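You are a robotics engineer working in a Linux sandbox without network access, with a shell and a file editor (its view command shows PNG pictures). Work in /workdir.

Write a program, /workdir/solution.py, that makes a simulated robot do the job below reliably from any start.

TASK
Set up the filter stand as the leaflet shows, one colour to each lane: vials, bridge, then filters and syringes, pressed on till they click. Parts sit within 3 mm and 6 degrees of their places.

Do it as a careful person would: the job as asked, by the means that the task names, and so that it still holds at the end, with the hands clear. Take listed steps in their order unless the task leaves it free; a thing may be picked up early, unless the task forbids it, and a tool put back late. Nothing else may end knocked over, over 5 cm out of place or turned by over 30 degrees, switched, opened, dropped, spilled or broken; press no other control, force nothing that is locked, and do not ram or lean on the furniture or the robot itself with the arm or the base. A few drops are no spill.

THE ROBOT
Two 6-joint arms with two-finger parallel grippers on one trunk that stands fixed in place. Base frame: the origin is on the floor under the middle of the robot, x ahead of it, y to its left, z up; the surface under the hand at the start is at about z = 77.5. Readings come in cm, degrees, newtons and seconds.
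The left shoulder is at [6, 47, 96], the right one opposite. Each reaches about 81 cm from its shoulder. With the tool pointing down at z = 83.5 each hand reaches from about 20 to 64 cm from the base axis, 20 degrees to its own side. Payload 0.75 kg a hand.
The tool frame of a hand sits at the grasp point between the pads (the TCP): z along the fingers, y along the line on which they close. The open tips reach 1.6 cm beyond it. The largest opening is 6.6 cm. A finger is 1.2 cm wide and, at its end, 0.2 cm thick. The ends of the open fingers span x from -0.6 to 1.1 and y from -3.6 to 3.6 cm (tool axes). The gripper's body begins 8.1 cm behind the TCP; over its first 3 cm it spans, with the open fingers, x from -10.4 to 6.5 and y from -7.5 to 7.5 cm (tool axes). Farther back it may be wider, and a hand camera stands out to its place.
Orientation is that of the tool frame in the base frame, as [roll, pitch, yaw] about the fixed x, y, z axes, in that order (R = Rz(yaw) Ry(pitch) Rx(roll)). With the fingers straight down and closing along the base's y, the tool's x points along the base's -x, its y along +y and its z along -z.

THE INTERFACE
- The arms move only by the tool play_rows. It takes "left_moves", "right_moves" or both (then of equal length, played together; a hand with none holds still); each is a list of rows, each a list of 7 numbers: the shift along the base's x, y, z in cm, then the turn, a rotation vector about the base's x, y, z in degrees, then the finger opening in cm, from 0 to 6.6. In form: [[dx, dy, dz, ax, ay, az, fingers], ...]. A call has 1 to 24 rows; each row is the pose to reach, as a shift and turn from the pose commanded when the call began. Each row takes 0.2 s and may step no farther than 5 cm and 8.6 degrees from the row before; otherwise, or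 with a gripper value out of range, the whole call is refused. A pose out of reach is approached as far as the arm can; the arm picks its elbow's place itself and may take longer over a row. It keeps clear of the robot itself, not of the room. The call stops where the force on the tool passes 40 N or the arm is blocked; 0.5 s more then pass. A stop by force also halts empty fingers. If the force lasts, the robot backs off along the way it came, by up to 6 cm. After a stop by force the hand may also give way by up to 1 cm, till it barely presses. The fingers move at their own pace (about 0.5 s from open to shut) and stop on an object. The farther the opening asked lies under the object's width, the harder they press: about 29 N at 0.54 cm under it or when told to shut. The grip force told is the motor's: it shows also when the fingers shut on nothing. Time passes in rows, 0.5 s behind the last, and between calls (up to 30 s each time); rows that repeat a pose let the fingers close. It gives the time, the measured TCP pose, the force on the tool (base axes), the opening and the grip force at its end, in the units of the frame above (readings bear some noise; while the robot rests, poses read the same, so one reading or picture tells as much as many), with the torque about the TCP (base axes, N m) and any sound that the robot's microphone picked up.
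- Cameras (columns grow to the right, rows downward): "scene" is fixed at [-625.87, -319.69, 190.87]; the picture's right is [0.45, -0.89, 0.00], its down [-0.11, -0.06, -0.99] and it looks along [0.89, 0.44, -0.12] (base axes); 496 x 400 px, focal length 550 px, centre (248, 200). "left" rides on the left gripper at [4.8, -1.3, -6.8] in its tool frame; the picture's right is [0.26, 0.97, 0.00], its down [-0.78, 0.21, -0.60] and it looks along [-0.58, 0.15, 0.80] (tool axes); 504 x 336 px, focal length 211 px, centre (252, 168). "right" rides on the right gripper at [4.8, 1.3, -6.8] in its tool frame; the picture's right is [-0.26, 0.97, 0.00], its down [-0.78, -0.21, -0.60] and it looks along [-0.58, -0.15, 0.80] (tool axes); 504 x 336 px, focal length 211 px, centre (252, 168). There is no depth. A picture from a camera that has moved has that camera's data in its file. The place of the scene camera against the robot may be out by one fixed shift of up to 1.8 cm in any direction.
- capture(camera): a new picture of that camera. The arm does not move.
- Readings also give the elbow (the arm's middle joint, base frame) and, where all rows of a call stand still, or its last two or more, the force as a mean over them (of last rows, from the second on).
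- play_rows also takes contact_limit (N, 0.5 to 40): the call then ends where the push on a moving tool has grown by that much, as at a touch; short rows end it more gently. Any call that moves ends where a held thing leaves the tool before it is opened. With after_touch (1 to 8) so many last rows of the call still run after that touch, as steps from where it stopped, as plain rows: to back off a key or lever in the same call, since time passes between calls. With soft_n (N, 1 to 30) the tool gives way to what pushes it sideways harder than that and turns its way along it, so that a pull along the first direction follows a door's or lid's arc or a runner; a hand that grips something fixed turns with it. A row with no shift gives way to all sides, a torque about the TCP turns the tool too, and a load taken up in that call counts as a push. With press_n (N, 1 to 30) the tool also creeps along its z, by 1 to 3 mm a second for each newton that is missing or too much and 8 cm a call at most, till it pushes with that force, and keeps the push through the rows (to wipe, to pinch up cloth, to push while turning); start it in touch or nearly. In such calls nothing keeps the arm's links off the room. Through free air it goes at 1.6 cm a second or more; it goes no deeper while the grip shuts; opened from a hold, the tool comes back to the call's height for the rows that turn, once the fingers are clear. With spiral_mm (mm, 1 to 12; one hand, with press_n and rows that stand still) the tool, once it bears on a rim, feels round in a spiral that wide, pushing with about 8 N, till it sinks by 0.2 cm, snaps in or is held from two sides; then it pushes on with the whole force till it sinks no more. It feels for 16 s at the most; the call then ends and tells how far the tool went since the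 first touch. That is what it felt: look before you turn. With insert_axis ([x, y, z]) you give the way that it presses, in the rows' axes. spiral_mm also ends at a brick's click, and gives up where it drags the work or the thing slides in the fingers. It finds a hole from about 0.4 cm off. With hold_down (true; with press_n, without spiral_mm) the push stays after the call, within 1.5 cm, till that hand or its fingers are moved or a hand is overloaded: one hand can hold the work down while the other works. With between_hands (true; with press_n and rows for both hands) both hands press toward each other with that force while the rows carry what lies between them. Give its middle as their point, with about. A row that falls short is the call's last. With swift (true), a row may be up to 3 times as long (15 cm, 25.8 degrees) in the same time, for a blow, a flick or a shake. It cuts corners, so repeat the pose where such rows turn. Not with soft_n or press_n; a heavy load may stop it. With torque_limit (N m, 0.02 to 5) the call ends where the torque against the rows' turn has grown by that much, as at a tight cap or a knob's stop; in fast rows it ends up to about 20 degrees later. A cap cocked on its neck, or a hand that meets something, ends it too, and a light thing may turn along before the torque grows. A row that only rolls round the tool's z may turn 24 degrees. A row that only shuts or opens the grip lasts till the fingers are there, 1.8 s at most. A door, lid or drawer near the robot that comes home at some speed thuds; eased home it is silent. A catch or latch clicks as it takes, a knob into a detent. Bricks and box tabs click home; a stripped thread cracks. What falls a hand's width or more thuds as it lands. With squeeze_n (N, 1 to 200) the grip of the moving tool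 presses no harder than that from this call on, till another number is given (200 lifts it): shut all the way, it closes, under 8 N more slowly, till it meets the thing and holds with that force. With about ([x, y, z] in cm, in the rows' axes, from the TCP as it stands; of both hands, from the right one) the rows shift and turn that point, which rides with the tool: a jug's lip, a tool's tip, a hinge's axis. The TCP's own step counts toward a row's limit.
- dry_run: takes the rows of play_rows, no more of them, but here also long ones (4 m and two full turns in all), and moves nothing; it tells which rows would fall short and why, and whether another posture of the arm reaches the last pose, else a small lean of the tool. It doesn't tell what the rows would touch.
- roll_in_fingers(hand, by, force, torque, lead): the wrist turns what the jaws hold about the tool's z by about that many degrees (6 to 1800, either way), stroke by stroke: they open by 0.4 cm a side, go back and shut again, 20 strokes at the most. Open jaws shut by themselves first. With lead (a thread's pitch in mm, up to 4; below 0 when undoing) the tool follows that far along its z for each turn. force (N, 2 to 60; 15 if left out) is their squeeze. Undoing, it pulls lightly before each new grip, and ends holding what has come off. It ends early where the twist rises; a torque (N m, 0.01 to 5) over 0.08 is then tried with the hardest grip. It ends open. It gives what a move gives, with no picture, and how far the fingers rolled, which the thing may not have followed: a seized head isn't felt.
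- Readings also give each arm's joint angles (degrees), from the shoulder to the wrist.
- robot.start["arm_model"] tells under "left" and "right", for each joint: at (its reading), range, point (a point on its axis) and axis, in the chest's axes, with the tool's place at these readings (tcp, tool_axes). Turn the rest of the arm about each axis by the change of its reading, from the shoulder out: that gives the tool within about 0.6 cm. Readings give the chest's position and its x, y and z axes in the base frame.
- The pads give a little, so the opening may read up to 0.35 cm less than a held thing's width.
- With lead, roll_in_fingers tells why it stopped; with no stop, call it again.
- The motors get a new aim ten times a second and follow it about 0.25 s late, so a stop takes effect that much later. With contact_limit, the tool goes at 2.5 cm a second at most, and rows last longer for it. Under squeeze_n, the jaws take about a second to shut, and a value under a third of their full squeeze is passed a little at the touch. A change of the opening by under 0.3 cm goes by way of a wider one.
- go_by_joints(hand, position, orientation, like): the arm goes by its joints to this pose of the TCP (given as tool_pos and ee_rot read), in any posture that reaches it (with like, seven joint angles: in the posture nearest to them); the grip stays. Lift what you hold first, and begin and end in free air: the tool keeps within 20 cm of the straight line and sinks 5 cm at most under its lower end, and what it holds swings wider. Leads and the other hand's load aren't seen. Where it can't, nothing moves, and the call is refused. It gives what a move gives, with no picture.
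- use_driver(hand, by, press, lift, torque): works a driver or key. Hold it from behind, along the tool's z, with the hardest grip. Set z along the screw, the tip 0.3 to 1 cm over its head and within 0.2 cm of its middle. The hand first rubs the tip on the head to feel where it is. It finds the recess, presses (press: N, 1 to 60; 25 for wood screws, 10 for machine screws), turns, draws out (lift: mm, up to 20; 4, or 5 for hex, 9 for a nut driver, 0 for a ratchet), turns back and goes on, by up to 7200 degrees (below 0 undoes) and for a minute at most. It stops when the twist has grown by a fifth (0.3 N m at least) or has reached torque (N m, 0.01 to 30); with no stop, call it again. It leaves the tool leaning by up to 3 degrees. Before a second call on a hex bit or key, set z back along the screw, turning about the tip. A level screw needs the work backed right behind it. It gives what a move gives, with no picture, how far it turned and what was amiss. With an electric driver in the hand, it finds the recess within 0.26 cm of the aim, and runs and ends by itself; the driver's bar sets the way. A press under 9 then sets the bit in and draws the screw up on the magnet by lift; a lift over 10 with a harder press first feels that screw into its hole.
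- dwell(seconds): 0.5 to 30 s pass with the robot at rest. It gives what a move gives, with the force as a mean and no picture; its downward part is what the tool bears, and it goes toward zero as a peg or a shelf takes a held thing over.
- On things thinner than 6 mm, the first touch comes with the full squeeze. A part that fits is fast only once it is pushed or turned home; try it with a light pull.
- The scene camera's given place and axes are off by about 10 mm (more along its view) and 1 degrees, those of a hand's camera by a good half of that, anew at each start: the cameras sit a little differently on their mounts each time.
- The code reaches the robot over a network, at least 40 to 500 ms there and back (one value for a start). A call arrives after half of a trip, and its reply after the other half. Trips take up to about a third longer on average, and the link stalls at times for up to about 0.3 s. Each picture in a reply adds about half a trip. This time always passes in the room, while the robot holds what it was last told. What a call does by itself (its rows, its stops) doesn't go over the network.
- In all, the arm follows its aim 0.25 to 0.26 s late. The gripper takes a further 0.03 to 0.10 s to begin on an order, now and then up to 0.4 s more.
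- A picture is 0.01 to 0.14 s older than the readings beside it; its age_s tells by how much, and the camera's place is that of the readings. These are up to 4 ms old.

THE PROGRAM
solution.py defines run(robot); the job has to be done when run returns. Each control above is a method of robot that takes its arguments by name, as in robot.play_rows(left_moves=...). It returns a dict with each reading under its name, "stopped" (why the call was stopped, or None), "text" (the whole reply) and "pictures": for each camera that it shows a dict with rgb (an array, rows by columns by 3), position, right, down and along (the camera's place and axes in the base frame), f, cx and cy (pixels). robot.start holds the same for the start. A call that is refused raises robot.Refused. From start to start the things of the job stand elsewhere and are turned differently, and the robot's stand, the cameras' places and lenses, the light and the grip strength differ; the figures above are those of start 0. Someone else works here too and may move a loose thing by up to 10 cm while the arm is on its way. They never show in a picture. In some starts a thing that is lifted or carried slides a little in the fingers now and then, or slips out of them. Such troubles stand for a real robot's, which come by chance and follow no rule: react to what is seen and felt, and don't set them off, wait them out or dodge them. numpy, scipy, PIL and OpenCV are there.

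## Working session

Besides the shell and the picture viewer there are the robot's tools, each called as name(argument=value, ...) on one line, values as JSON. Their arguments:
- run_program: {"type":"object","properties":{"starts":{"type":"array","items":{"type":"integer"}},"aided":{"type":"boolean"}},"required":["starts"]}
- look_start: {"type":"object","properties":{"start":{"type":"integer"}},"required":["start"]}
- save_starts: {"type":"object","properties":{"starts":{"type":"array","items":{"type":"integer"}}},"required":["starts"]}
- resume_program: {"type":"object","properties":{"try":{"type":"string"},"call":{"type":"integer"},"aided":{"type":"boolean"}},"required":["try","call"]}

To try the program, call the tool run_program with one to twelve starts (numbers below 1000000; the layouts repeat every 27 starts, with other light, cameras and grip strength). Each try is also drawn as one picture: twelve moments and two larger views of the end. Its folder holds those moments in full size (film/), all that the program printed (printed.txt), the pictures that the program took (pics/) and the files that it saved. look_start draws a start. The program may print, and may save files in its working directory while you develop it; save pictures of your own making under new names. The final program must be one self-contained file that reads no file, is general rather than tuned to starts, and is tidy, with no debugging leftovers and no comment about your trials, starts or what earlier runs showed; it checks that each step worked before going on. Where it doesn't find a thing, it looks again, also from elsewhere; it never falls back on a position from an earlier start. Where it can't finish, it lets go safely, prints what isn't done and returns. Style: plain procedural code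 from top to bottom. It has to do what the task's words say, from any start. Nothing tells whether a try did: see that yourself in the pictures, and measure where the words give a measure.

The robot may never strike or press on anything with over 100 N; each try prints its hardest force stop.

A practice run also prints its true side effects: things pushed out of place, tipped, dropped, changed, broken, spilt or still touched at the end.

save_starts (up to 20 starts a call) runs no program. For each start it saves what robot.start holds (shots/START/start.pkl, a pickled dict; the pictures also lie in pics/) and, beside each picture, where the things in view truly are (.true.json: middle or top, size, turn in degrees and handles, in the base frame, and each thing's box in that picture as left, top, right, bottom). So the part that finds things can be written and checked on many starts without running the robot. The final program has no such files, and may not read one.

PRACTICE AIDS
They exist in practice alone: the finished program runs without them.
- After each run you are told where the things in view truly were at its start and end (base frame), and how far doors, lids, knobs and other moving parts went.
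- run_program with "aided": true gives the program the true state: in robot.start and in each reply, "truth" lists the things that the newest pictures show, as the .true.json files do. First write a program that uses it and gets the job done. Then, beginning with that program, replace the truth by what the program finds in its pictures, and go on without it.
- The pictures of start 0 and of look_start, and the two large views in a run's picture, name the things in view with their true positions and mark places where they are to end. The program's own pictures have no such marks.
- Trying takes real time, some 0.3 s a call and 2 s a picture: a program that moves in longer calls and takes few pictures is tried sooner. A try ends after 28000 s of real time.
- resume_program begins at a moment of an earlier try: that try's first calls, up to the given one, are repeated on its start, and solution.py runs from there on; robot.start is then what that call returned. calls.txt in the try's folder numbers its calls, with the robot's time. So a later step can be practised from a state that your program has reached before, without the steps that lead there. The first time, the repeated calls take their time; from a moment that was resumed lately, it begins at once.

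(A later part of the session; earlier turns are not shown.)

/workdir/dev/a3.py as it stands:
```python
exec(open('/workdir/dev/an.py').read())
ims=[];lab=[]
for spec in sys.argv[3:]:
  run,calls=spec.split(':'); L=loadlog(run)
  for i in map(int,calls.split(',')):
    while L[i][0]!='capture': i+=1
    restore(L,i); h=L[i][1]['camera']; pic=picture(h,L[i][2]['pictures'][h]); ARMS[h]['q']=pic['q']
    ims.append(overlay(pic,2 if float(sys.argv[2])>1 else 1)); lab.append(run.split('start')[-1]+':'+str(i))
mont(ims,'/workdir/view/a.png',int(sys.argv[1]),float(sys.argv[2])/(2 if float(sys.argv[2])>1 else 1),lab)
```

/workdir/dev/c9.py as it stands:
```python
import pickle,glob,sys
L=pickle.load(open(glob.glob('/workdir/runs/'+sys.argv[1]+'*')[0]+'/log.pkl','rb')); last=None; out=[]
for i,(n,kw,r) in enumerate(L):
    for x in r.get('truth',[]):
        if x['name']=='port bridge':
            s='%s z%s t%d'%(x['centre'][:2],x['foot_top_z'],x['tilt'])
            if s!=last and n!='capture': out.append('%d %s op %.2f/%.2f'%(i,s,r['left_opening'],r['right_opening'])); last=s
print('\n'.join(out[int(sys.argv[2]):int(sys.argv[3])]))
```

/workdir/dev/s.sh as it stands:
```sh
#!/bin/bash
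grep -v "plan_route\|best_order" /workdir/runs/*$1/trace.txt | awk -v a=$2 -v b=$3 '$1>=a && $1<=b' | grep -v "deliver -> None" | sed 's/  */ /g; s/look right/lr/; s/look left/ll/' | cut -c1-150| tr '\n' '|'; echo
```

run_program(starts=[270,271,272,273,274,275,276,277,278,279,280,281])

```text
start 270: the program ran to its end; ended at 597 s after 401 calls; force stops 0; side effects: none; picture: runs/050_start270/film.png
truly, at the start (base frame, cm): filter stand middle [59.4, 15.6, 82.5], turned 9.0 degrees; port bridge middle [27.5, 21.3, 79.3], turned 100.0 degrees; collecting vial middle [28.6, 42.9, 80.3], turned 114.0 degrees; collecting vial middle [36.0, 28.6, 80.3], turned -139.0 degrees; collecting vial middle [50.9, 30.3, 80.3], turned -89.0 degrees; collecting vial middle [31.6, 52.0, 80.3], turned -123.0 degrees; disc filter middle [32.7, -4.7, 79.9], turned -69.0 degrees; monitor middle [49.4, -41.6, 95.5], turned -102.0 degrees; filter block middle [33.6, -7.1, 78.5], turned -69.0 degrees; vial tray middle [44.0, 52.0, 78.1], turned -90.0 degrees; syringe block middle [50.0, -8.9, 79.9], turned -112.0 degrees
truly, at the end (base frame, cm): filter stand middle [59.4, 15.6, 82.5], turned 9.0 degrees; port bridge middle [59.4, 15.6, 86.4], turned 9.0 degrees; collecting vial middle [56.9, 15.2, 81.0], turned 50.0 degrees; collecting vial middle [61.9, 16.0, 81.0], turned 14.0 degrees; collecting vial middle [66.8, 16.9, 81.0], turned -37.0 degrees; disc filter middle [52.0, 14.4, 88.9], turned 0.0 degrees; sample syringe middle [52.0, 14.4, 95.7], turned -18.0 degrees; disc filter middle [56.9, 15.2, 88.9], turned -56.0 degrees; sample syringe middle [56.9, 15.2, 95.7], turned -98.0 degrees; disc filter middle [61.9, 16.0, 88.9], turned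 -71.0 degrees; sample syringe middle [61.9, 16.0, 95.7], turned -106.0 degrees; disc filter middle [66.8, 16.8, 88.9], turned 22.0 degrees; sample syringe middle [66.8, 16.8, 95.7], turned -130.0 degrees; monitor middle [49.5, -41.6, 95.5], turned -102.0 degrees; filter block middle [33.5, -7.1, 78.5], turned -70.0 degrees; vial tray middle [44.0, 52.0, 78.1], turned -90.0 degrees
The filter stand is set up.
calls 402 cpu 36 heard ['snap', 'snap', 'snap', 'snap', 'snap', 'snap', 'snap', 'snap']

start 271: the program ran to its end; ended at 647 s after 431 calls; force stops 0; side effects: none; picture: runs/050_start271/film.png
truly, at the start (base frame, cm): filter stand middle [52.9, -1.4, 82.5], turned -89.0 degrees; port bridge middle [40.9, -3.4, 79.3], turned 91.0 degrees; collecting vial middle [65.3, -8.8, 80.3], turned 138.0 degrees; collecting vial middle [37.9, 39.5, 80.3], turned 170.0 degrees; collecting vial middle [63.8, 10.1, 80.3], turned -159.0 degrees; collecting vial middle [34.5, 2.4, 80.3], turned 142.0 degrees; disc filter middle [42.2, -28.1, 79.9], turned -109.0 degrees; sample syringe middle [53.7, -37.3, 84.4], turned -117.0 degrees; disc filter middle [38.9, -37.9, 79.9], turned -109.0 degrees; sample syringe middle [56.1, -32.6, 84.4], turned -117.0 degrees; disc filter middle [43.8, -23.2, 79.9], turned -109.0 degrees; sample syringe middle [60.8, -23.4, 84.4], turned -117.0 degrees; disc filter middle [40.5, -33.0, 79.9], turned -109.0 degrees; sample syringe middle [58.5, -28.0, 84.4], turned -117.0 degrees; vial tray middle [49.0, 27.0, 78.1], turned -90.0 degrees; filter block middle [41.4, -30.6, 78.5], turned -109.0 degrees
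truly, at the end (base frame, cm): filter stand middle [52.9, -1.4, 82.5], turned -89.0 degrees; port bridge middle [52.9, -1.4, 86.4], turned -89.0 degrees; collecting vial middle [53.2, -8.9, 81.0], turned 177.0 degrees; sample syringe middle [52.7, 6.1, 95.7], turned -57.0 degrees; sample syringe middle [52.9, 1.1, 95.7], turned -65.0 degrees; disc filter middle [53.0, -3.9, 88.9], turned 6.0 degrees; sample syringe middle [53.0, -3.9, 95.7], turned -169.0 degrees; disc filter middle [53.1, -8.9, 88.9], turned -17.0 degrees; sample syringe middle [53.1, -8.9, 95.7], turned -121.0 degrees; filter block middle [41.3, -30.6, 78.5], turned -109.0 degrees; vial tray middle [49.0, 27.0, 78.1], turned -90.0 degrees
The filter stand is set up.
calls 432 cpu 49 heard ['snap', 'snap', 'snap', 'snap', 'snap', 'snap', 'snap', 'snap']

start 272: the program ran to its end; ended at 686 s after 438 calls; force stops 0; side effects: none; picture: runs/050_start272/film.png
truly, at the start (base frame, cm): filter stand middle [57.7, 2.1, 82.5], turned -68.0 degrees; port bridge middle [34.5, 16.3, 79.3], turned 90.0 degrees; collecting vial middle [45.2, 12.2, 80.3], turned 6.0 degrees; collecting vial middle [46.9, 40.3, 80.3], turned -107.0 degrees; collecting vial middle [65.5, 31.7, 80.3], turned 91.0 degrees; collecting vial middle [64.9, 19.7, 80.3], turned 113.0 degrees; disc filter middle [41.0, -26.7, 79.9], turned -108.0 degrees; sample syringe middle [59.4, -36.5, 84.4], turned -73.0 degrees; disc filter middle [37.7, -36.5, 79.9], turned -108.0 degrees; sample syringe middle [57.9, -31.5, 84.4], turned -73.0 degrees; disc filter middle [42.6, -21.7, 79.9], turned -108.0 degrees; sample syringe middle [54.9, -21.6, 84.4], turned -73.0 degrees; disc filter middle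 [39.4, -31.6, 79.9], turned -108.0 degrees; sample syringe middle [56.4, -26.5, 84.4], turned -73.0 degrees; filter block middle [40.2, -29.1, 78.5], turned -108.0 degrees; syringe block middle [57.2, -29.0, 79.9], turned -73.0 degrees
truly, at the end (base frame, cm): filter stand middle [57.7, 2.1, 82.5], turned -68.0 degrees; port bridge middle [57.7, 2.2, 86.4], turned -68.0 degrees; collecting vial middle [58.6, -0.1, 81.0], turned 32.0 degrees; collecting vial middle [60.5, -4.8, 81.0], turned 151.0 degrees; sample syringe middle [54.9, 9.1, 95.7], turned -26.0 degrees; disc filter middle [56.8, 4.5, 88.9], turned -24.0 degrees; sample syringe middle [56.8, 4.5, 95.7], turned -41.0 degrees; disc filter middle [58.7, -0.1, 88.9], turned -21.0 degrees; sample syringe middle [58.7, -0.1, 95.7], turned 23.0 degrees; disc filter middle [60.6, -4.8, 88.9], turned -4.0 degrees; sample syringe middle [60.6, -4.8, 95.7], turned 46.0 degrees; filter block middle [40.1, -29.2, 78.5], turned -108.0 degrees; vial tray middle [49.0, 27.0, 78.1], turned -90.0 degrees
The filter stand is set up.
calls 439 cpu 48 heard ['snap', 'snap', 'snap', 'snap', 'snap', 'pop', 'snap', 'snap', 'snap', 'snap']

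start 273: the program ran to its end; ended at 669 s after 426 calls; force stops 0; side effects: none; picture: runs/050_start273/film.png
truly, at the start (base frame, cm): filter stand middle [45.8, 24.5, 82.5], turned -111.0 degrees; port bridge middle [29.1, 36.9, 79.3], turned 105.0 degrees; collecting vial middle [45.0, 63.1, 80.3], turned -80.0 degrees; collecting vial middle [60.3, 33.6, 80.3], turned -176.0 degrees; collecting vial middle [45.7, 43.4, 80.3], turned 140.0 degrees; sample syringe middle [55.1, 2.7, 84.4], turned -108.0 degrees; monitor middle [49.4, -41.6, 95.5], turned -102.0 degrees; vial tray middle [44.0, 52.0, 78.1], turned -90.0 degrees; filter leaflet middle [75.0, 49.0, 90.8], turned -87.0 degrees
truly, at the end (base frame, cm): filter stand middle [45.7, 24.5, 82.5], turned -111.0 degrees; port bridge middle [45.7, 24.5, 86.4], turned -111.0 degrees; disc filter middle [48.4, 31.5, 88.9], turned 31.0 degrees; sample syringe middle [48.4, 31.5, 95.7], turned -175.0 degrees; disc filter middle [46.6, 26.8, 88.9], turned -177.0 degrees; sample syringe middle [46.6, 26.8, 95.7], turned 177.0 degrees; disc filter middle [44.9, 22.1, 88.9], turned 166.0 degrees; disc filter middle [43.1, 17.5, 88.9], turned 6.0 degrees; sample syringe middle [43.1, 17.5, 95.7], turned 2.0 degrees; monitor middle [49.4, -41.6, 95.5], turned -102.0 degrees; filter block middle [35.4, -4.1, 78.5], turned -63.0 degrees
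The filter stand is set up.
calls 427 cpu 33 heard ['snap', 'snap', 'snap', 'snap', 'snap', 'snap', 'snap', 'snap']

start 274: the program ran to its end; ended at 643 s after 414 calls; force stops 0; side effects: none; picture: runs/050_start274/film.png
truly, at the start (base frame, cm): filter stand middle [51.0, 7.9, 82.5], turned 101.0 degrees; port bridge middle [37.7, -0.4, 79.3], turned 92.0 degrees; collecting vial middle [62.5, 33.8, 80.3], turned 161.0 degrees; collecting vial middle [35.6, 19.5, 80.3], turned 23.0 degrees; collecting vial middle [66.5, 20.9, 80.3], turned -91.0 degrees; collecting vial middle [69.6, 35.4, 80.3], turned -106.0 degrees; disc filter middle [45.5, -23.6, 79.9], turned -79.0 degrees; sample syringe middle [64.2, -36.2, 84.4], turned -72.0 degrees; disc filter middle [47.4, -33.8, 79.9], turned -79.0 degrees; sample syringe middle [62.6, -31.2, 84.4], turned -72.0 degrees; disc filter middle [44.5, -18.5, 79.9], turned -79.0 degrees; sample syringe middle [59.4, -21.4, 84.4], turned -72.0 degrees; disc filter middle [46.5, -28.7, 79.9], turned -79.0 degrees; sample syringe middle [61.0, -26.3, 84.4], turned -72.0 degrees; filter block middle [46.0, -26.1, 78.5], turned -79.0 degrees; vial tray middle [54.0, 32.0, 78.1], turned -90.0 degrees
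truly, at the end (base frame, cm): filter stand middle [51.0, 7.9, 82.5], turned 101.0 degrees; port bridge middle [51.0, 7.9, 86.4], turned 101.0 degrees; collecting vial middle [52.4, 0.5, 81.0], turned 45.0 degrees; collecting vial middle [51.5, 5.4, 81.0], turned -112.0 degrees; collecting vial middle [50.5, 10.3, 81.0], turned -41.0 degrees; collecting vial middle [49.5, 15.3, 81.0], turned -33.0 degrees; disc filter middle [52.4, 0.5, 88.9], turned 3.0 degrees; sample syringe middle [52.4, 0.5, 95.7], turned 49.0 degrees; disc filter middle [51.5, 5.5, 88.9], turned 38.0 degrees; sample syringe middle [51.5, 5.5, 95.7], turned 41.0 degrees; disc filter middle [50.5, 10.4, 88.9], turned 34.0 degrees; sample syringe middle [50.5, 10.4, 95.7], turned -6.0 degrees; disc filter middle [49.6, 15.3, 88.9], turned -4.0 degrees; sample syringe middle [49.6, 15.3, 95.7], turned -31.0 degrees; filter block middle [46.0, -26.1, 78.5], turned -79.0 degrees; vial tray middle [53.9, 32.0, 78.1], turned -90.0 degrees
The filter stand is set up.
calls 415 cpu 44 heard ['snap', 'snap', 'snap', 'snap', 'snap', 'snap', 'snap', 'snap']

start 275: the program ran to its end; ended at 770 s after 457 calls; force stops 0; side effects: none; picture: runs/050_start275/film.png
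truly, at the start (base frame, cm): filter stand middle [45.5, -2.0, 82.5], turned -97.0 degrees; port bridge middle [32.3, -7.4, 79.3], turned -90.0 degrees; collecting vial middle [52.8, 30.3, 80.3], turned -63.0 degrees; collecting vial middle [59.8, 29.9, 80.3], turned 113.0 degrees; collecting vial middle [56.7, 24.0, 80.3], turned -174.0 degrees; collecting vial middle [34.7, 14.3, 80.3], turned -115.0 degrees; disc filter middle [37.8, -32.5, 79.9], turned -127.0 degrees; sample syringe middle [52.3, -45.8, 84.4], turned -97.0 degrees; disc filter middle [31.6, -40.9, 79.9], turned -127.0 degrees; sample syringe middle [52.9, -40.7, 84.4], turned -97.0 degrees; disc filter middle [40.9, -28.4, 79.9], turned -127.0 degrees; sample syringe middle [54.3, -30.4, 84.4], turned -97.0 degrees; disc filter middle [34.7, -36.7, 79.9], turned -127.0 degrees; sample syringe middle [53.6, -35.5, 84.4], turned -97.0 degrees; filter block middle [36.2, -34.6, 78.5], turned -127.0 degrees; vial tray middle [44.0, 22.0, 78.1], turned -90.0 degrees
truly, at the end (base frame, cm): filter stand middle [45.5, -2.0, 82.5], turned -97.0 degrees; port bridge middle [45.5, -2.0, 86.4], turned -97.0 degrees; collecting vial middle [46.3, 5.5, 81.0], turned -140.0 degrees; collecting vial middle [45.7, 0.5, 81.0], turned -4.0 degrees; collecting vial middle [45.2, -4.5, 81.0], turned 69.0 degrees; collecting vial middle [44.6, -9.4, 81.0], turned -103.0 degrees; disc filter middle [46.4, 5.5, 88.9], turned 148.0 degrees; sample syringe middle [46.4, 5.5, 95.7], turned -64.0 degrees; disc filter middle [45.8, 0.5, 88.9], turned 28.0 degrees; sample syringe middle [45.8, 0.5, 95.7], turned -71.0 degrees; disc filter middle [45.2, -4.4, 88.9], turned 13.0 degrees; sample syringe middle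 [45.2, -4.4, 95.7], turned 96.0 degrees; disc filter middle [44.6, -9.4, 88.9], turned -171.0 degrees; sample syringe middle [44.6, -9.4, 95.7], turned 121.0 degrees; filter block middle [36.2, -34.6, 78.5], turned -127.0 degrees; vial tray middle [44.0, 22.0, 78.1], turned -90.0 degrees
The filter stand is set up.
calls 458 cpu 49 heard ['snap', 'snap', 'snap', 'snap', 'snap, pop', 'snap', 'snap, pop', 'snap', 'snap', 'snap']

start 276: the program ran to its end; ended at 686 s after 461 calls; force stops 0; side effects: none; picture: runs/050_start276/film.png
truly, at the start (base frame, cm): filter stand middle [58.2, 19.0, 82.5], turned -111.0 degrees; port bridge middle [43.0, 16.8, 79.3], turned -94.0 degrees; collecting vial middle [33.0, 16.4, 80.3], turned -30.0 degrees; collecting vial middle [30.5, 46.9, 80.3], turned 57.0 degrees; collecting vial middle [41.8, 45.9, 80.3], turned 58.0 degrees; disc filter middle [36.2, -7.2, 79.9], turned -71.0 degrees; sample syringe middle [60.0, -19.5, 84.4], turned -62.0 degrees; disc filter middle [39.6, -17.0, 79.9], turned -71.0 degrees; sample syringe middle [57.5, -14.9, 84.4], turned -62.0 degrees; disc filter middle [34.6, -2.3, 79.9], turned -71.0 degrees; sample syringe middle [52.6, -5.7, 84.4], turned -62.0 degrees; disc filter middle [37.9, -12.1, 79.9], turned -71.0 degrees; sample syringe middle [55.1, -10.3, 84.4], turned -62.0 degrees; filter block middle [37.1, -9.7, 78.5], turned -71.0 degrees; syringe block middle [56.3, -12.6, 79.9], turned -62.0 degrees; monitor middle [54.4, -46.6, 95.5], turned -102.0 degrees
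truly, at the end (base frame, cm): filter stand middle [58.2, 19.0, 82.5], turned -111.0 degrees; port bridge middle [58.2, 19.0, 86.4], turned -111.0 degrees; disc filter middle [60.9, 26.0, 88.9], turned 20.0 degrees; sample syringe middle [60.9, 26.0, 95.7], turned -58.0 degrees; disc filter middle [59.1, 21.4, 88.9], turned -108.0 degrees; sample syringe middle [59.1, 21.4, 95.7], turned -65.0 degrees; disc filter middle [57.3, 16.7, 88.9], turned -60.0 degrees; sample syringe middle [57.3, 16.7, 95.7], turned -50.0 degrees; disc filter middle [55.5, 12.0, 88.9], turned -115.0 degrees; sample syringe middle [55.5, 12.0, 95.7], turned 6.0 degrees; monitor middle [54.4, -46.6, 95.5], turned -102.0 degrees; filter block middle [37.0, -9.7, 78.5], turned -71.0 degrees
The filter stand is set up.
calls 462 cpu 43 heard ['snap', 'snap', 'snap', 'snap', 'snap', 'snap, pop', 'snap', 'snap', 'snap']

start 277: the program ran to its end; ended at 662 s after 420 calls; force stops 0; side effects: none; picture: runs/050_start277/film.png
truly, at the start (base frame, cm): filter stand middle [55.0, 3.0, 82.5], turned 128.0 degrees; port bridge middle [39.7, -0.4, 79.3], turned -90.0 degrees; collecting vial middle [57.9, 30.6, 80.7], turned -50.0 degrees; collecting vial middle [32.6, 13.0, 80.3], turned -165.0 degrees; collecting vial middle [31.7, 21.6, 80.3], turned -139.0 degrees; collecting vial middle [40.1, 32.7, 80.3], turned 46.0 degrees; disc filter middle [39.3, -27.7, 79.9], turned -72.0 degrees; sample syringe middle [71.7, -35.6, 84.4], turned -64.0 degrees; disc filter middle [42.5, -37.6, 79.9], turned -72.0 degrees; sample syringe middle [69.4, -30.9, 84.4], turned -64.0 degrees; disc filter middle [37.7, -22.8, 79.9], turned -72.0 degrees; sample syringe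 middle [65.0, -21.5, 84.4], turned -64.0 degrees; disc filter middle [40.9, -32.7, 79.9], turned -72.0 degrees; sample syringe middle [67.2, -26.2, 84.4], turned -64.0 degrees; filter block middle [40.1, -30.2, 78.5], turned -72.0 degrees; syringe block middle [68.3, -28.5, 79.9], turned -64.0 degrees
truly, at the end (base frame, cm): filter stand middle [55.0, 3.0, 82.5], turned 128.0 degrees; port bridge middle [55.0, 3.0, 86.4], turned 128.0 degrees; collecting vial middle [59.6, -2.9, 81.0], turned 2.0 degrees; collecting vial middle [56.5, 1.0, 81.0], turned -32.0 degrees; collecting vial middle [53.4, 5.0, 81.0], turned -6.0 degrees; collecting vial middle [50.4, 8.9, 81.0], turned 138.0 degrees; disc filter middle [59.6, -3.0, 88.9], turned -172.0 degrees; sample syringe middle [59.6, -3.0, 95.7], turned 21.0 degrees; disc filter middle [56.5, 1.0, 88.9], turned 75.0 degrees; sample syringe middle [56.5, 1.0, 95.7], turned 20.0 degrees; disc filter middle [53.5, 4.9, 88.9], turned -172.0 degrees; sample syringe middle [53.5, 4.9, 95.7], turned 4.0 degrees; disc filter middle [50.4, 8.9, 88.9], turned 92.0 degrees; sample syringe middle [50.4, 8.9, 95.7], turned -29.0 degrees; filter block middle [39.9, -30.2, 78.5], turned -72.0 degrees
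The filter stand is set up.
calls 421 cpu 39 heard ['snap', 'snap', 'snap', 'snap', 'snap', 'snap', 'snap', 'snap']

start 278: the program ran to its end; ended at 452 s after 268 calls; force stops 0; side effects: none; picture: runs/050_start278/film.png
truly, at the start (base frame, cm): filter stand middle [50.7, -8.7, 82.5], turned -94.0 degrees; port bridge middle [28.9, -12.5, 79.3], turned 108.0 degrees; disc filter middle [42.4, -38.5, 79.9], turned -101.0 degrees; sample syringe middle [61.3, -47.6, 84.4], turned -74.0 degrees; disc filter middle [40.4, -48.7, 79.9], turned -101.0 degrees; sample syringe middle [59.8, -42.6, 84.4], turned -74.0 degrees; disc filter middle [43.5, -33.4, 79.9], turned -101.0 degrees; sample syringe middle [56.9, -32.6, 84.4], turned -74.0 degrees; disc filter middle [41.4, -43.6, 79.9], turned -101.0 degrees; sample syringe middle [58.4, -37.6, 84.4], turned -74.0 degrees; filter block middle [41.9, -41.1, 78.5], turned -101.0 degrees; vial tray middle [44.0, 17.0, 78.1], turned -90.0 degrees; syringe block middle [59.1, -40.1, 79.9], turned -74.0 degrees
truly, at the end (base frame, cm): filter stand middle [50.7, -8.7, 82.5], turned -94.0 degrees; port bridge middle [36.9, -7.7, 80.4], turned 160.0 degrees; collecting vial middle [51.3, -1.2, 81.0], turned 165.0 degrees; collecting vial middle [50.8, -6.3, 81.0], turned 45.0 degrees; collecting vial middle [50.5, -11.3, 81.0], turned 142.0 degrees; collecting vial middle [50.0, -16.3, 81.0], turned 150.0 degrees; disc filter middle [42.4, -38.5, 79.9], turned -101.0 degrees; disc filter middle [40.4, -48.7, 79.9], turned -101.0 degrees; disc filter middle [43.5, -33.4, 79.9], turned -101.0 degrees; disc filter middle [41.4, -43.6, 79.9], turned -101.0 degrees; sample syringe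 middle [58.4, -37.6, 84.4], turned -74.0 degrees; filter block middle [41.9, -41.1, 78.5], turned -101.0 degrees; vial tray middle [44.0, 17.0, 78.1], turned -90.0 degrees
Not fitted: bridge, red filter, yellow filter, green filter, blue filter, red syringe, yellow syringe, green syringe, blue syringe
calls 269 cpu 41 heard []

start 279: the program ran to its end; ended at 788 s after 466 calls; force stops 0; side effects: none; picture: runs/050_start279/film.png
truly, at the start (base frame, cm): filter stand middle [47.9, 23.0, 82.5], turned -91.0 degrees; port bridge middle [31.9, 20.1, 79.3], turned 75.0 degrees; collecting vial middle [67.7, 24.9, 80.3], turned 155.0 degrees; collecting vial middle [57.3, 34.5, 80.3], turned 7.0 degrees; collecting vial middle [32.5, 53.7, 80.3], turned -85.0 degrees; collecting vial middle [33.7, 63.5, 80.3], turned -50.0 degrees; disc filter middle [32.9, -4.1, 79.9], turned -105.0 degrees; sample syringe middle [48.5, -12.2, 84.4], turned -94.0 degrees; disc filter middle [30.2, -14.2, 79.9], turned -105.0 degrees; sample syringe middle [48.9, -7.0, 84.4], turned -94.0 degrees; disc filter middle [34.2, 0.9, 79.9], turned -105.0 degrees; sample syringe middle [49.7, 3.4, 84.4], turned -94.0 degrees; disc filter middle [31.6, -9.2, 79.9], turned -105.0 degrees; sample syringe middle [49.3, -1.8, 84.4], turned -94.0 degrees; filter block middle [32.2, -6.7, 78.5], turned -105.0 degrees; syringe block middle [49.1, -4.4, 79.9], turned -94.0 degrees
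truly, at the end (base frame, cm): filter stand middle [47.9, 23.0, 82.5], turned -91.0 degrees; port bridge middle [47.9, 22.9, 86.4], turned -91.0 degrees; collecting vial middle [47.9, 25.4, 81.0], turned 70.0 degrees; collecting vial middle [47.9, 20.4, 81.0], turned 122.0 degrees; collecting vial middle [47.8, 15.4, 81.0], turned 95.0 degrees; disc filter middle [48.0, 30.4, 88.9], turned -56.0 degrees; sample syringe middle [48.0, 30.4, 95.7], turned -174.0 degrees; disc filter middle [47.9, 25.4, 88.9], turned 56.0 degrees; sample syringe middle [47.9, 25.4, 95.7], turned 170.0 degrees; disc filter middle [47.8, 20.4, 88.9], turned -9.0 degrees; sample syringe middle [47.8, 20.4, 95.7], turned -21.0 degrees; disc filter middle [47.7, 15.4, 88.9], turned -81.0 degrees; sample syringe middle [47.7, 15.4, 95.7], turned 10.0 degrees; monitor middle [49.4, -41.6, 95.5], turned -102.0 degrees; filter block middle [32.2, -6.7, 78.5], turned -105.0 degrees; vial tray middle [44.0, 52.0, 78.1], turned -90.0 degrees
The filter stand is set up.
calls 467 cpu 45 heard ['snap', 'snap', 'snap', 'snap', 'snap, pop', 'snap', 'snap', 'snap, pop', 'snap', 'snap, pop', 'snap']

start 280: the program ran to its end; ended at 662 s after 416 calls; force stops 0; side effects: none; picture: runs/050_start280/film.png
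truly, at the start (base frame, cm): filter stand middle [45.9, 26.4, 82.5], turned -93.0 degrees; port bridge middle [32.2, 15.9, 79.3], turned 92.0 degrees; collecting vial middle [29.0, 54.8, 80.3], turned 176.0 degrees; collecting vial middle [58.3, 29.7, 80.3], turned -114.0 degrees; collecting vial middle [55.6, 44.9, 80.3], turned 108.0 degrees; disc filter middle [41.8, -3.1, 79.9], turned -102.0 degrees; disc filter middle [39.7, -13.3, 79.9], turned -102.0 degrees; disc filter middle [40.8, -8.2, 79.9], turned -102.0 degrees; sample syringe middle [53.7, -5.9, 84.4], turned -79.0 degrees; monitor middle [49.5, -41.7, 95.5], turned -102.0 degrees
truly, at the end (base frame, cm): filter stand middle [45.9, 26.4, 82.5], turned -93.0 degrees; port bridge middle [45.8, 26.4, 86.4], turned -93.0 degrees; collecting vial middle [46.0, 28.9, 81.0], turned 28.0 degrees; collecting vial middle [45.8, 23.9, 81.0], turned 55.0 degrees; collecting vial middle [45.6, 18.9, 81.0], turned 88.0 degrees; disc filter middle [46.2, 33.9, 88.9], turned -87.0 degrees; sample syringe middle [46.2, 33.9, 95.7], turned -152.0 degrees; disc filter middle [46.0, 28.9, 88.9], turned -167.0 degrees; sample syringe middle [46.0, 28.9, 95.7], turned -162.0 degrees; disc filter middle [45.7, 23.9, 88.9], turned -94.0 degrees; sample syringe middle [45.7, 23.9, 95.7], turned -120.0 degrees; sample syringe middle [45.5, 18.9, 95.7], turned 0.0 degrees; monitor middle [49.5, -41.7, 95.5], turned -102.0 degrees; vial tray middle [44.0, 52.0, 78.1], turned -90.0 degrees; filter block middle [41.3, -5.7, 78.5], turned -102.0 degrees
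The filter stand is set up.
calls 417 cpu 41 heard ['snap', 'snap', 'snap', 'snap', 'snap', 'snap', 'snap', 'snap, pop', 'snap']

start 281: the program ran to its end; ended at 629 s after 425 calls; force stops 0; side effects: none; picture: runs/050_start281/film.png
truly, at the start (base frame, cm): filter stand middle [55.3, -6.9, 82.5], turned -10.0 degrees; port bridge middle [31.9, -11.6, 79.3], turned 71.0 degrees; collecting vial middle [50.8, 7.7, 80.3], turned -132.0 degrees; collecting vial middle [61.2, 29.7, 80.3], turned -40.0 degrees; collecting vial middle [36.3, 18.7, 80.3], turned 20.0 degrees; collecting vial middle [45.2, 10.7, 80.3], turned -150.0 degrees; disc filter middle [46.0, -27.1, 79.9], turned -89.0 degrees; sample syringe middle [60.3, -38.2, 84.4], turned -110.0 degrees; disc filter middle [46.1, -37.5, 79.9], turned -89.0 degrees; sample syringe middle [62.0, -33.3, 84.4], turned -110.0 degrees; disc filter middle [45.9, -21.9, 79.9], turned -89.0 degrees; sample syringe middle [65.5, -23.5, 84.4], turned -110.0 degrees; disc filter middle [46.1, -32.3, 79.9], turned -89.0 degrees; sample syringe middle [63.8, -28.4, 84.4], turned -110.0 degrees; filter block middle [46.0, -29.7, 78.5], turned -89.0 degrees; syringe block middle [62.9, -30.8, 79.9], turned -110.0 degrees
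truly, at the end (base frame, cm): filter stand middle [55.3, -6.9, 82.5], turned -10.0 degrees; port bridge middle [55.2, -6.9, 86.4], turned -10.0 degrees; collecting vial middle [47.8, -5.6, 81.0], turned -36.0 degrees; collecting vial middle [52.9, -6.5, 81.0], turned -23.0 degrees; collecting vial middle [57.7, -7.4, 81.0], turned 14.0 degrees; collecting vial middle [62.7, -8.2, 81.0], turned 178.0 degrees; disc filter middle [47.8, -5.6, 88.9], turned 176.0 degrees; sample syringe middle [47.8, -5.6, 95.7], turned -44.0 degrees; disc filter middle [52.8, -6.5, 88.9], turned 48.0 degrees; sample syringe middle [52.8, -6.5, 95.7], turned -68.0 degrees; disc filter middle [57.7, -7.3, 88.9], turned 176.0 degrees; sample syringe middle [57.7, -7.3, 95.7], turned -28.0 degrees; disc filter middle [62.6, -8.2, 88.9], turned -17.0 degrees; sample syringe middle [62.6, -8.2, 95.7], turned 4.0 degrees; filter block middle [46.0, -29.7, 78.5], turned -89.0 degrees; vial tray middle [49.0, 27.0, 78.1], turned -90.0 degrees
The filter stand is set up.
calls 426 cpu 44 heard ['snap', 'snap', 'snap', 'snap', 'snap', 'snap', 'snap', 'snap']
```

```bash
cd /workdir && cat dev/t.sh; grep -n "bridge\|!!\|FAILED" runs/050_start278/trace.txt | cut -c1-200 | head -80; python3 dev/c9.py 050_start278 0 400 | head -40
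```

```text
#!/bin/bash
/workdir/dev/s.sh $1 ${2:-0} ${3:-9999} | sed 's/ *[0-9]* l[lr]\( [a-z ]*\)\? ->[a-z! ]*|//g; s/ *[0-9]* \(set_down\|lower\|snap_in\) [^|]*True|//g; s/ *[0-9]* \(take\|fit_part\|set_down\|snap_in\) \(left\|right\) [a-z .0-9]*|//g; s/ *[0-9]* deliver [a-z ]*|//g'
80:166 deliver bridge
81:166   plan right bridge at [ 28.43 -12.66  77.51] tilt 20 az -72
82:166  take right bridge
83:167   look right bridge -> s b rf yf gf bf fb
84:169   look right bridge -> b rf yf gf bf fb
85:171   look right bridge -> b rf yf! gf bf rs fb
87:175  fit_part right bridge
88:176    !! play_rows stopped in row 24 (right hand): the held thing left the tool; the commanded pose is now the measured one None 
89:176    travel FAILED right [ 57.06 -12.28  92.44]
92:179  put_away right bridge
93:179   lay_down right bridge -> None
103:195 search bridge
104:196  look left bridge -> 
105:198  look left bridge -> rv
106:200  look left bridge -> 
107:202  look left bridge -> s rv yv gv bv
108:204  look left bridge -> s rv yv gv bv
109:206  look left bridge -> rv
110:208  look left bridge -> 
112:209 deliver bridge
113:209   plan right bridge at [36.33 -8.11 77.56] tilt 12 az 158
114:209  take right bridge
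115:211   look right bridge -> s b!
116:213   look right bridge -> s b! rv
117:215   look right bridge -> s b! rv
118:216   search bridge
119:218    look right bridge -> rf yf bf rs ys gs bs fb sb
120:220    look right bridge -> s b! rv yv gv bv rf yf gf bf ys gs bs fb sb
121:222    look right bridge -> s b! rv yv gv bv gs bs
122:224    look right bridge -> s b rv yv gv bv
126:225 deliver bridge
127:225   plan right bridge at [36.91 -8.07 77.51] tilt 28 az -21
128:225  take right bridge
129:226   look right bridge -> s b! yv gv bv gs fb
130:228   look right bridge -> s b! yv gv bv fb
131:230   look right bridge -> s b! gv bv ys gs bs sb
132:231   search bridge
133:232    look right bridge -> rf yf bf rs ys gs bs fb sb
134:234    look right bridge -> s b! rv yv gv bv rf yf gf bf ys gs bs fb sb
135:236    look right bridge -> s b! rv yv gv bv gs bs
136:238    look right bridge -> s b rv yv gv bv
140:239 deliver bridge
141:239   plan right bridge at [36.92 -8.08 77.51] tilt 20 az -21
142:239  take right bridge
143:240   look right bridge -> s b! yv gv bv gs fb
144:242   look right bridge -> s b! yv gv bv fb
145:244   look right bridge -> s b! gv bv gs bs sb
146:245   search bridge
147:246    look right bridge -> b! rf yf gf bf rs ys gs bs fb sb
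148:248    look right bridge -> s b! rv yv gv bv rf yf gf bf ys gs bs fb sb
149:250    look right bridge -> s b! rv yv gv bv gs bs
150:252    look right bridge -> s b rv yv gv bv
154:253 deliver bridge
155:253   plan right bridge at [36.93 -8.09 77.52] tilt 20 az -21
156:253  take right bridge
157:254   look right bridge -> s b! yv gv bv gs bs sb
158:256   look right bridge -> s b! rv yv gv bv gs
159:258   look right bridge -> s b! yv gv bv ys gs bs sb
160:259   search bridge
161:260    look right bridge -> rf yf bf rs ys gs bs fb sb
162:262    look right bridge -> s b! rv yv gv bv rf yf gf bf ys gs bs fb sb
163:264    look right bridge -> s b! rv yv gv bv gs bs
164:266    look right bridge -> s b rv yv gv bv
```

View /workdir/runs/050_start278/film.png

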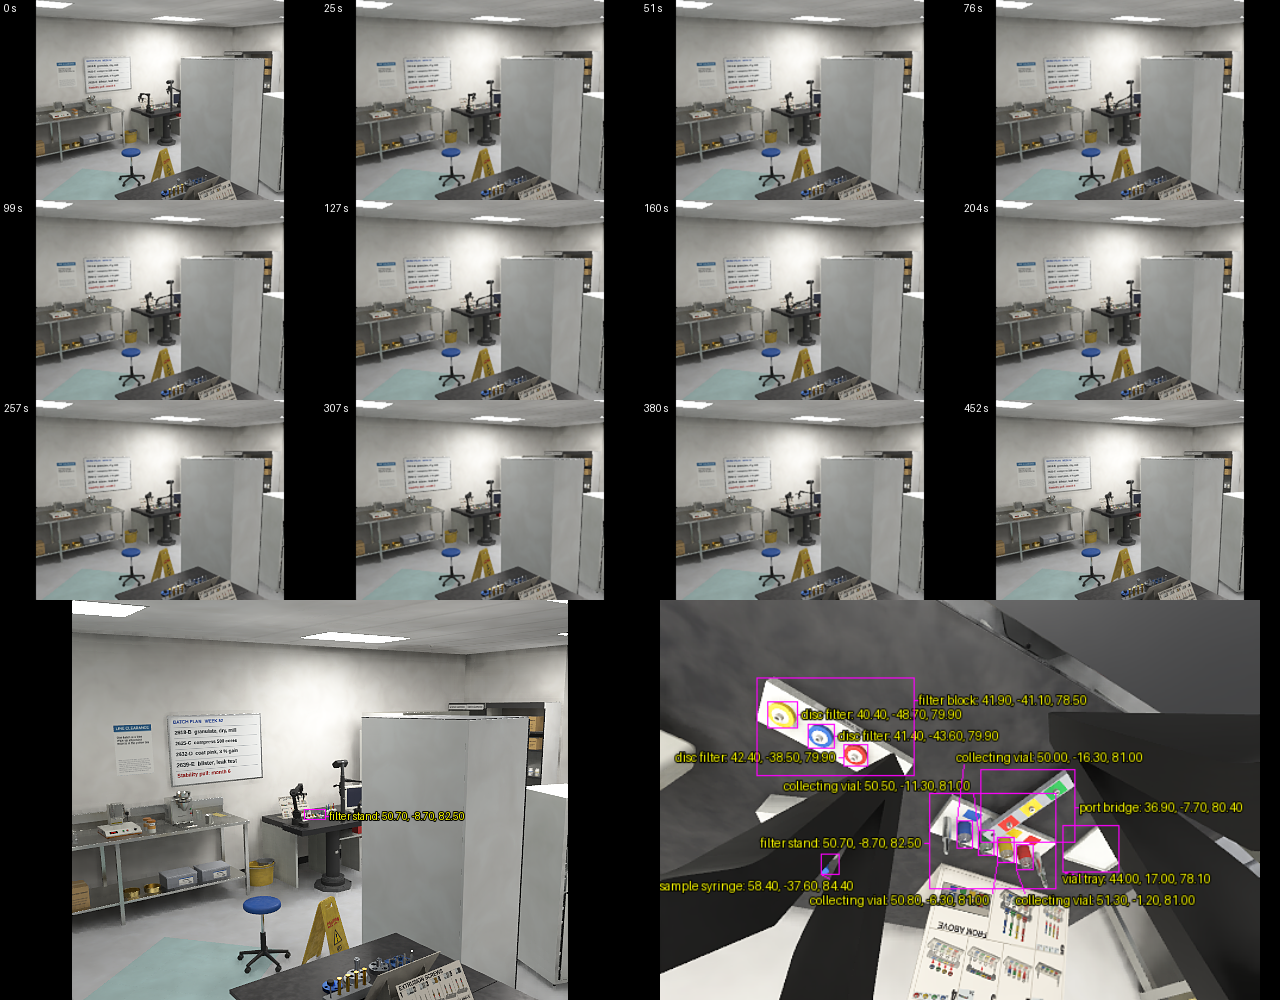

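```bash
cd /workdir && cat dev/c9.py; python3 dev/a3.py 3 1 050_start278:202,204,211,213,215,220,222,224,226
```

```text
import pickle,glob,sys
L=pickle.load(open(glob.glob('/workdir/runs/'+sys.argv[1]+'*')[0]+'/log.pkl','rb')); last=None; out=[]
for i,(n,kw,r) in enumerate(L):
    for x in r.get('truth',[]):
        if x['name']=='port bridge':
            s='%s z%s t%d'%(x['centre'][:2],x['foot_top_z'],x['tilt'])
            if s!=last and n!='capture': out.append('%d %s op %.2f/%.2f'%(i,s,r['left_opening'],r['right_opening'])); last=s
print('\n'.join(out[int(sys.argv[2]):int(sys.argv[3])]))
```

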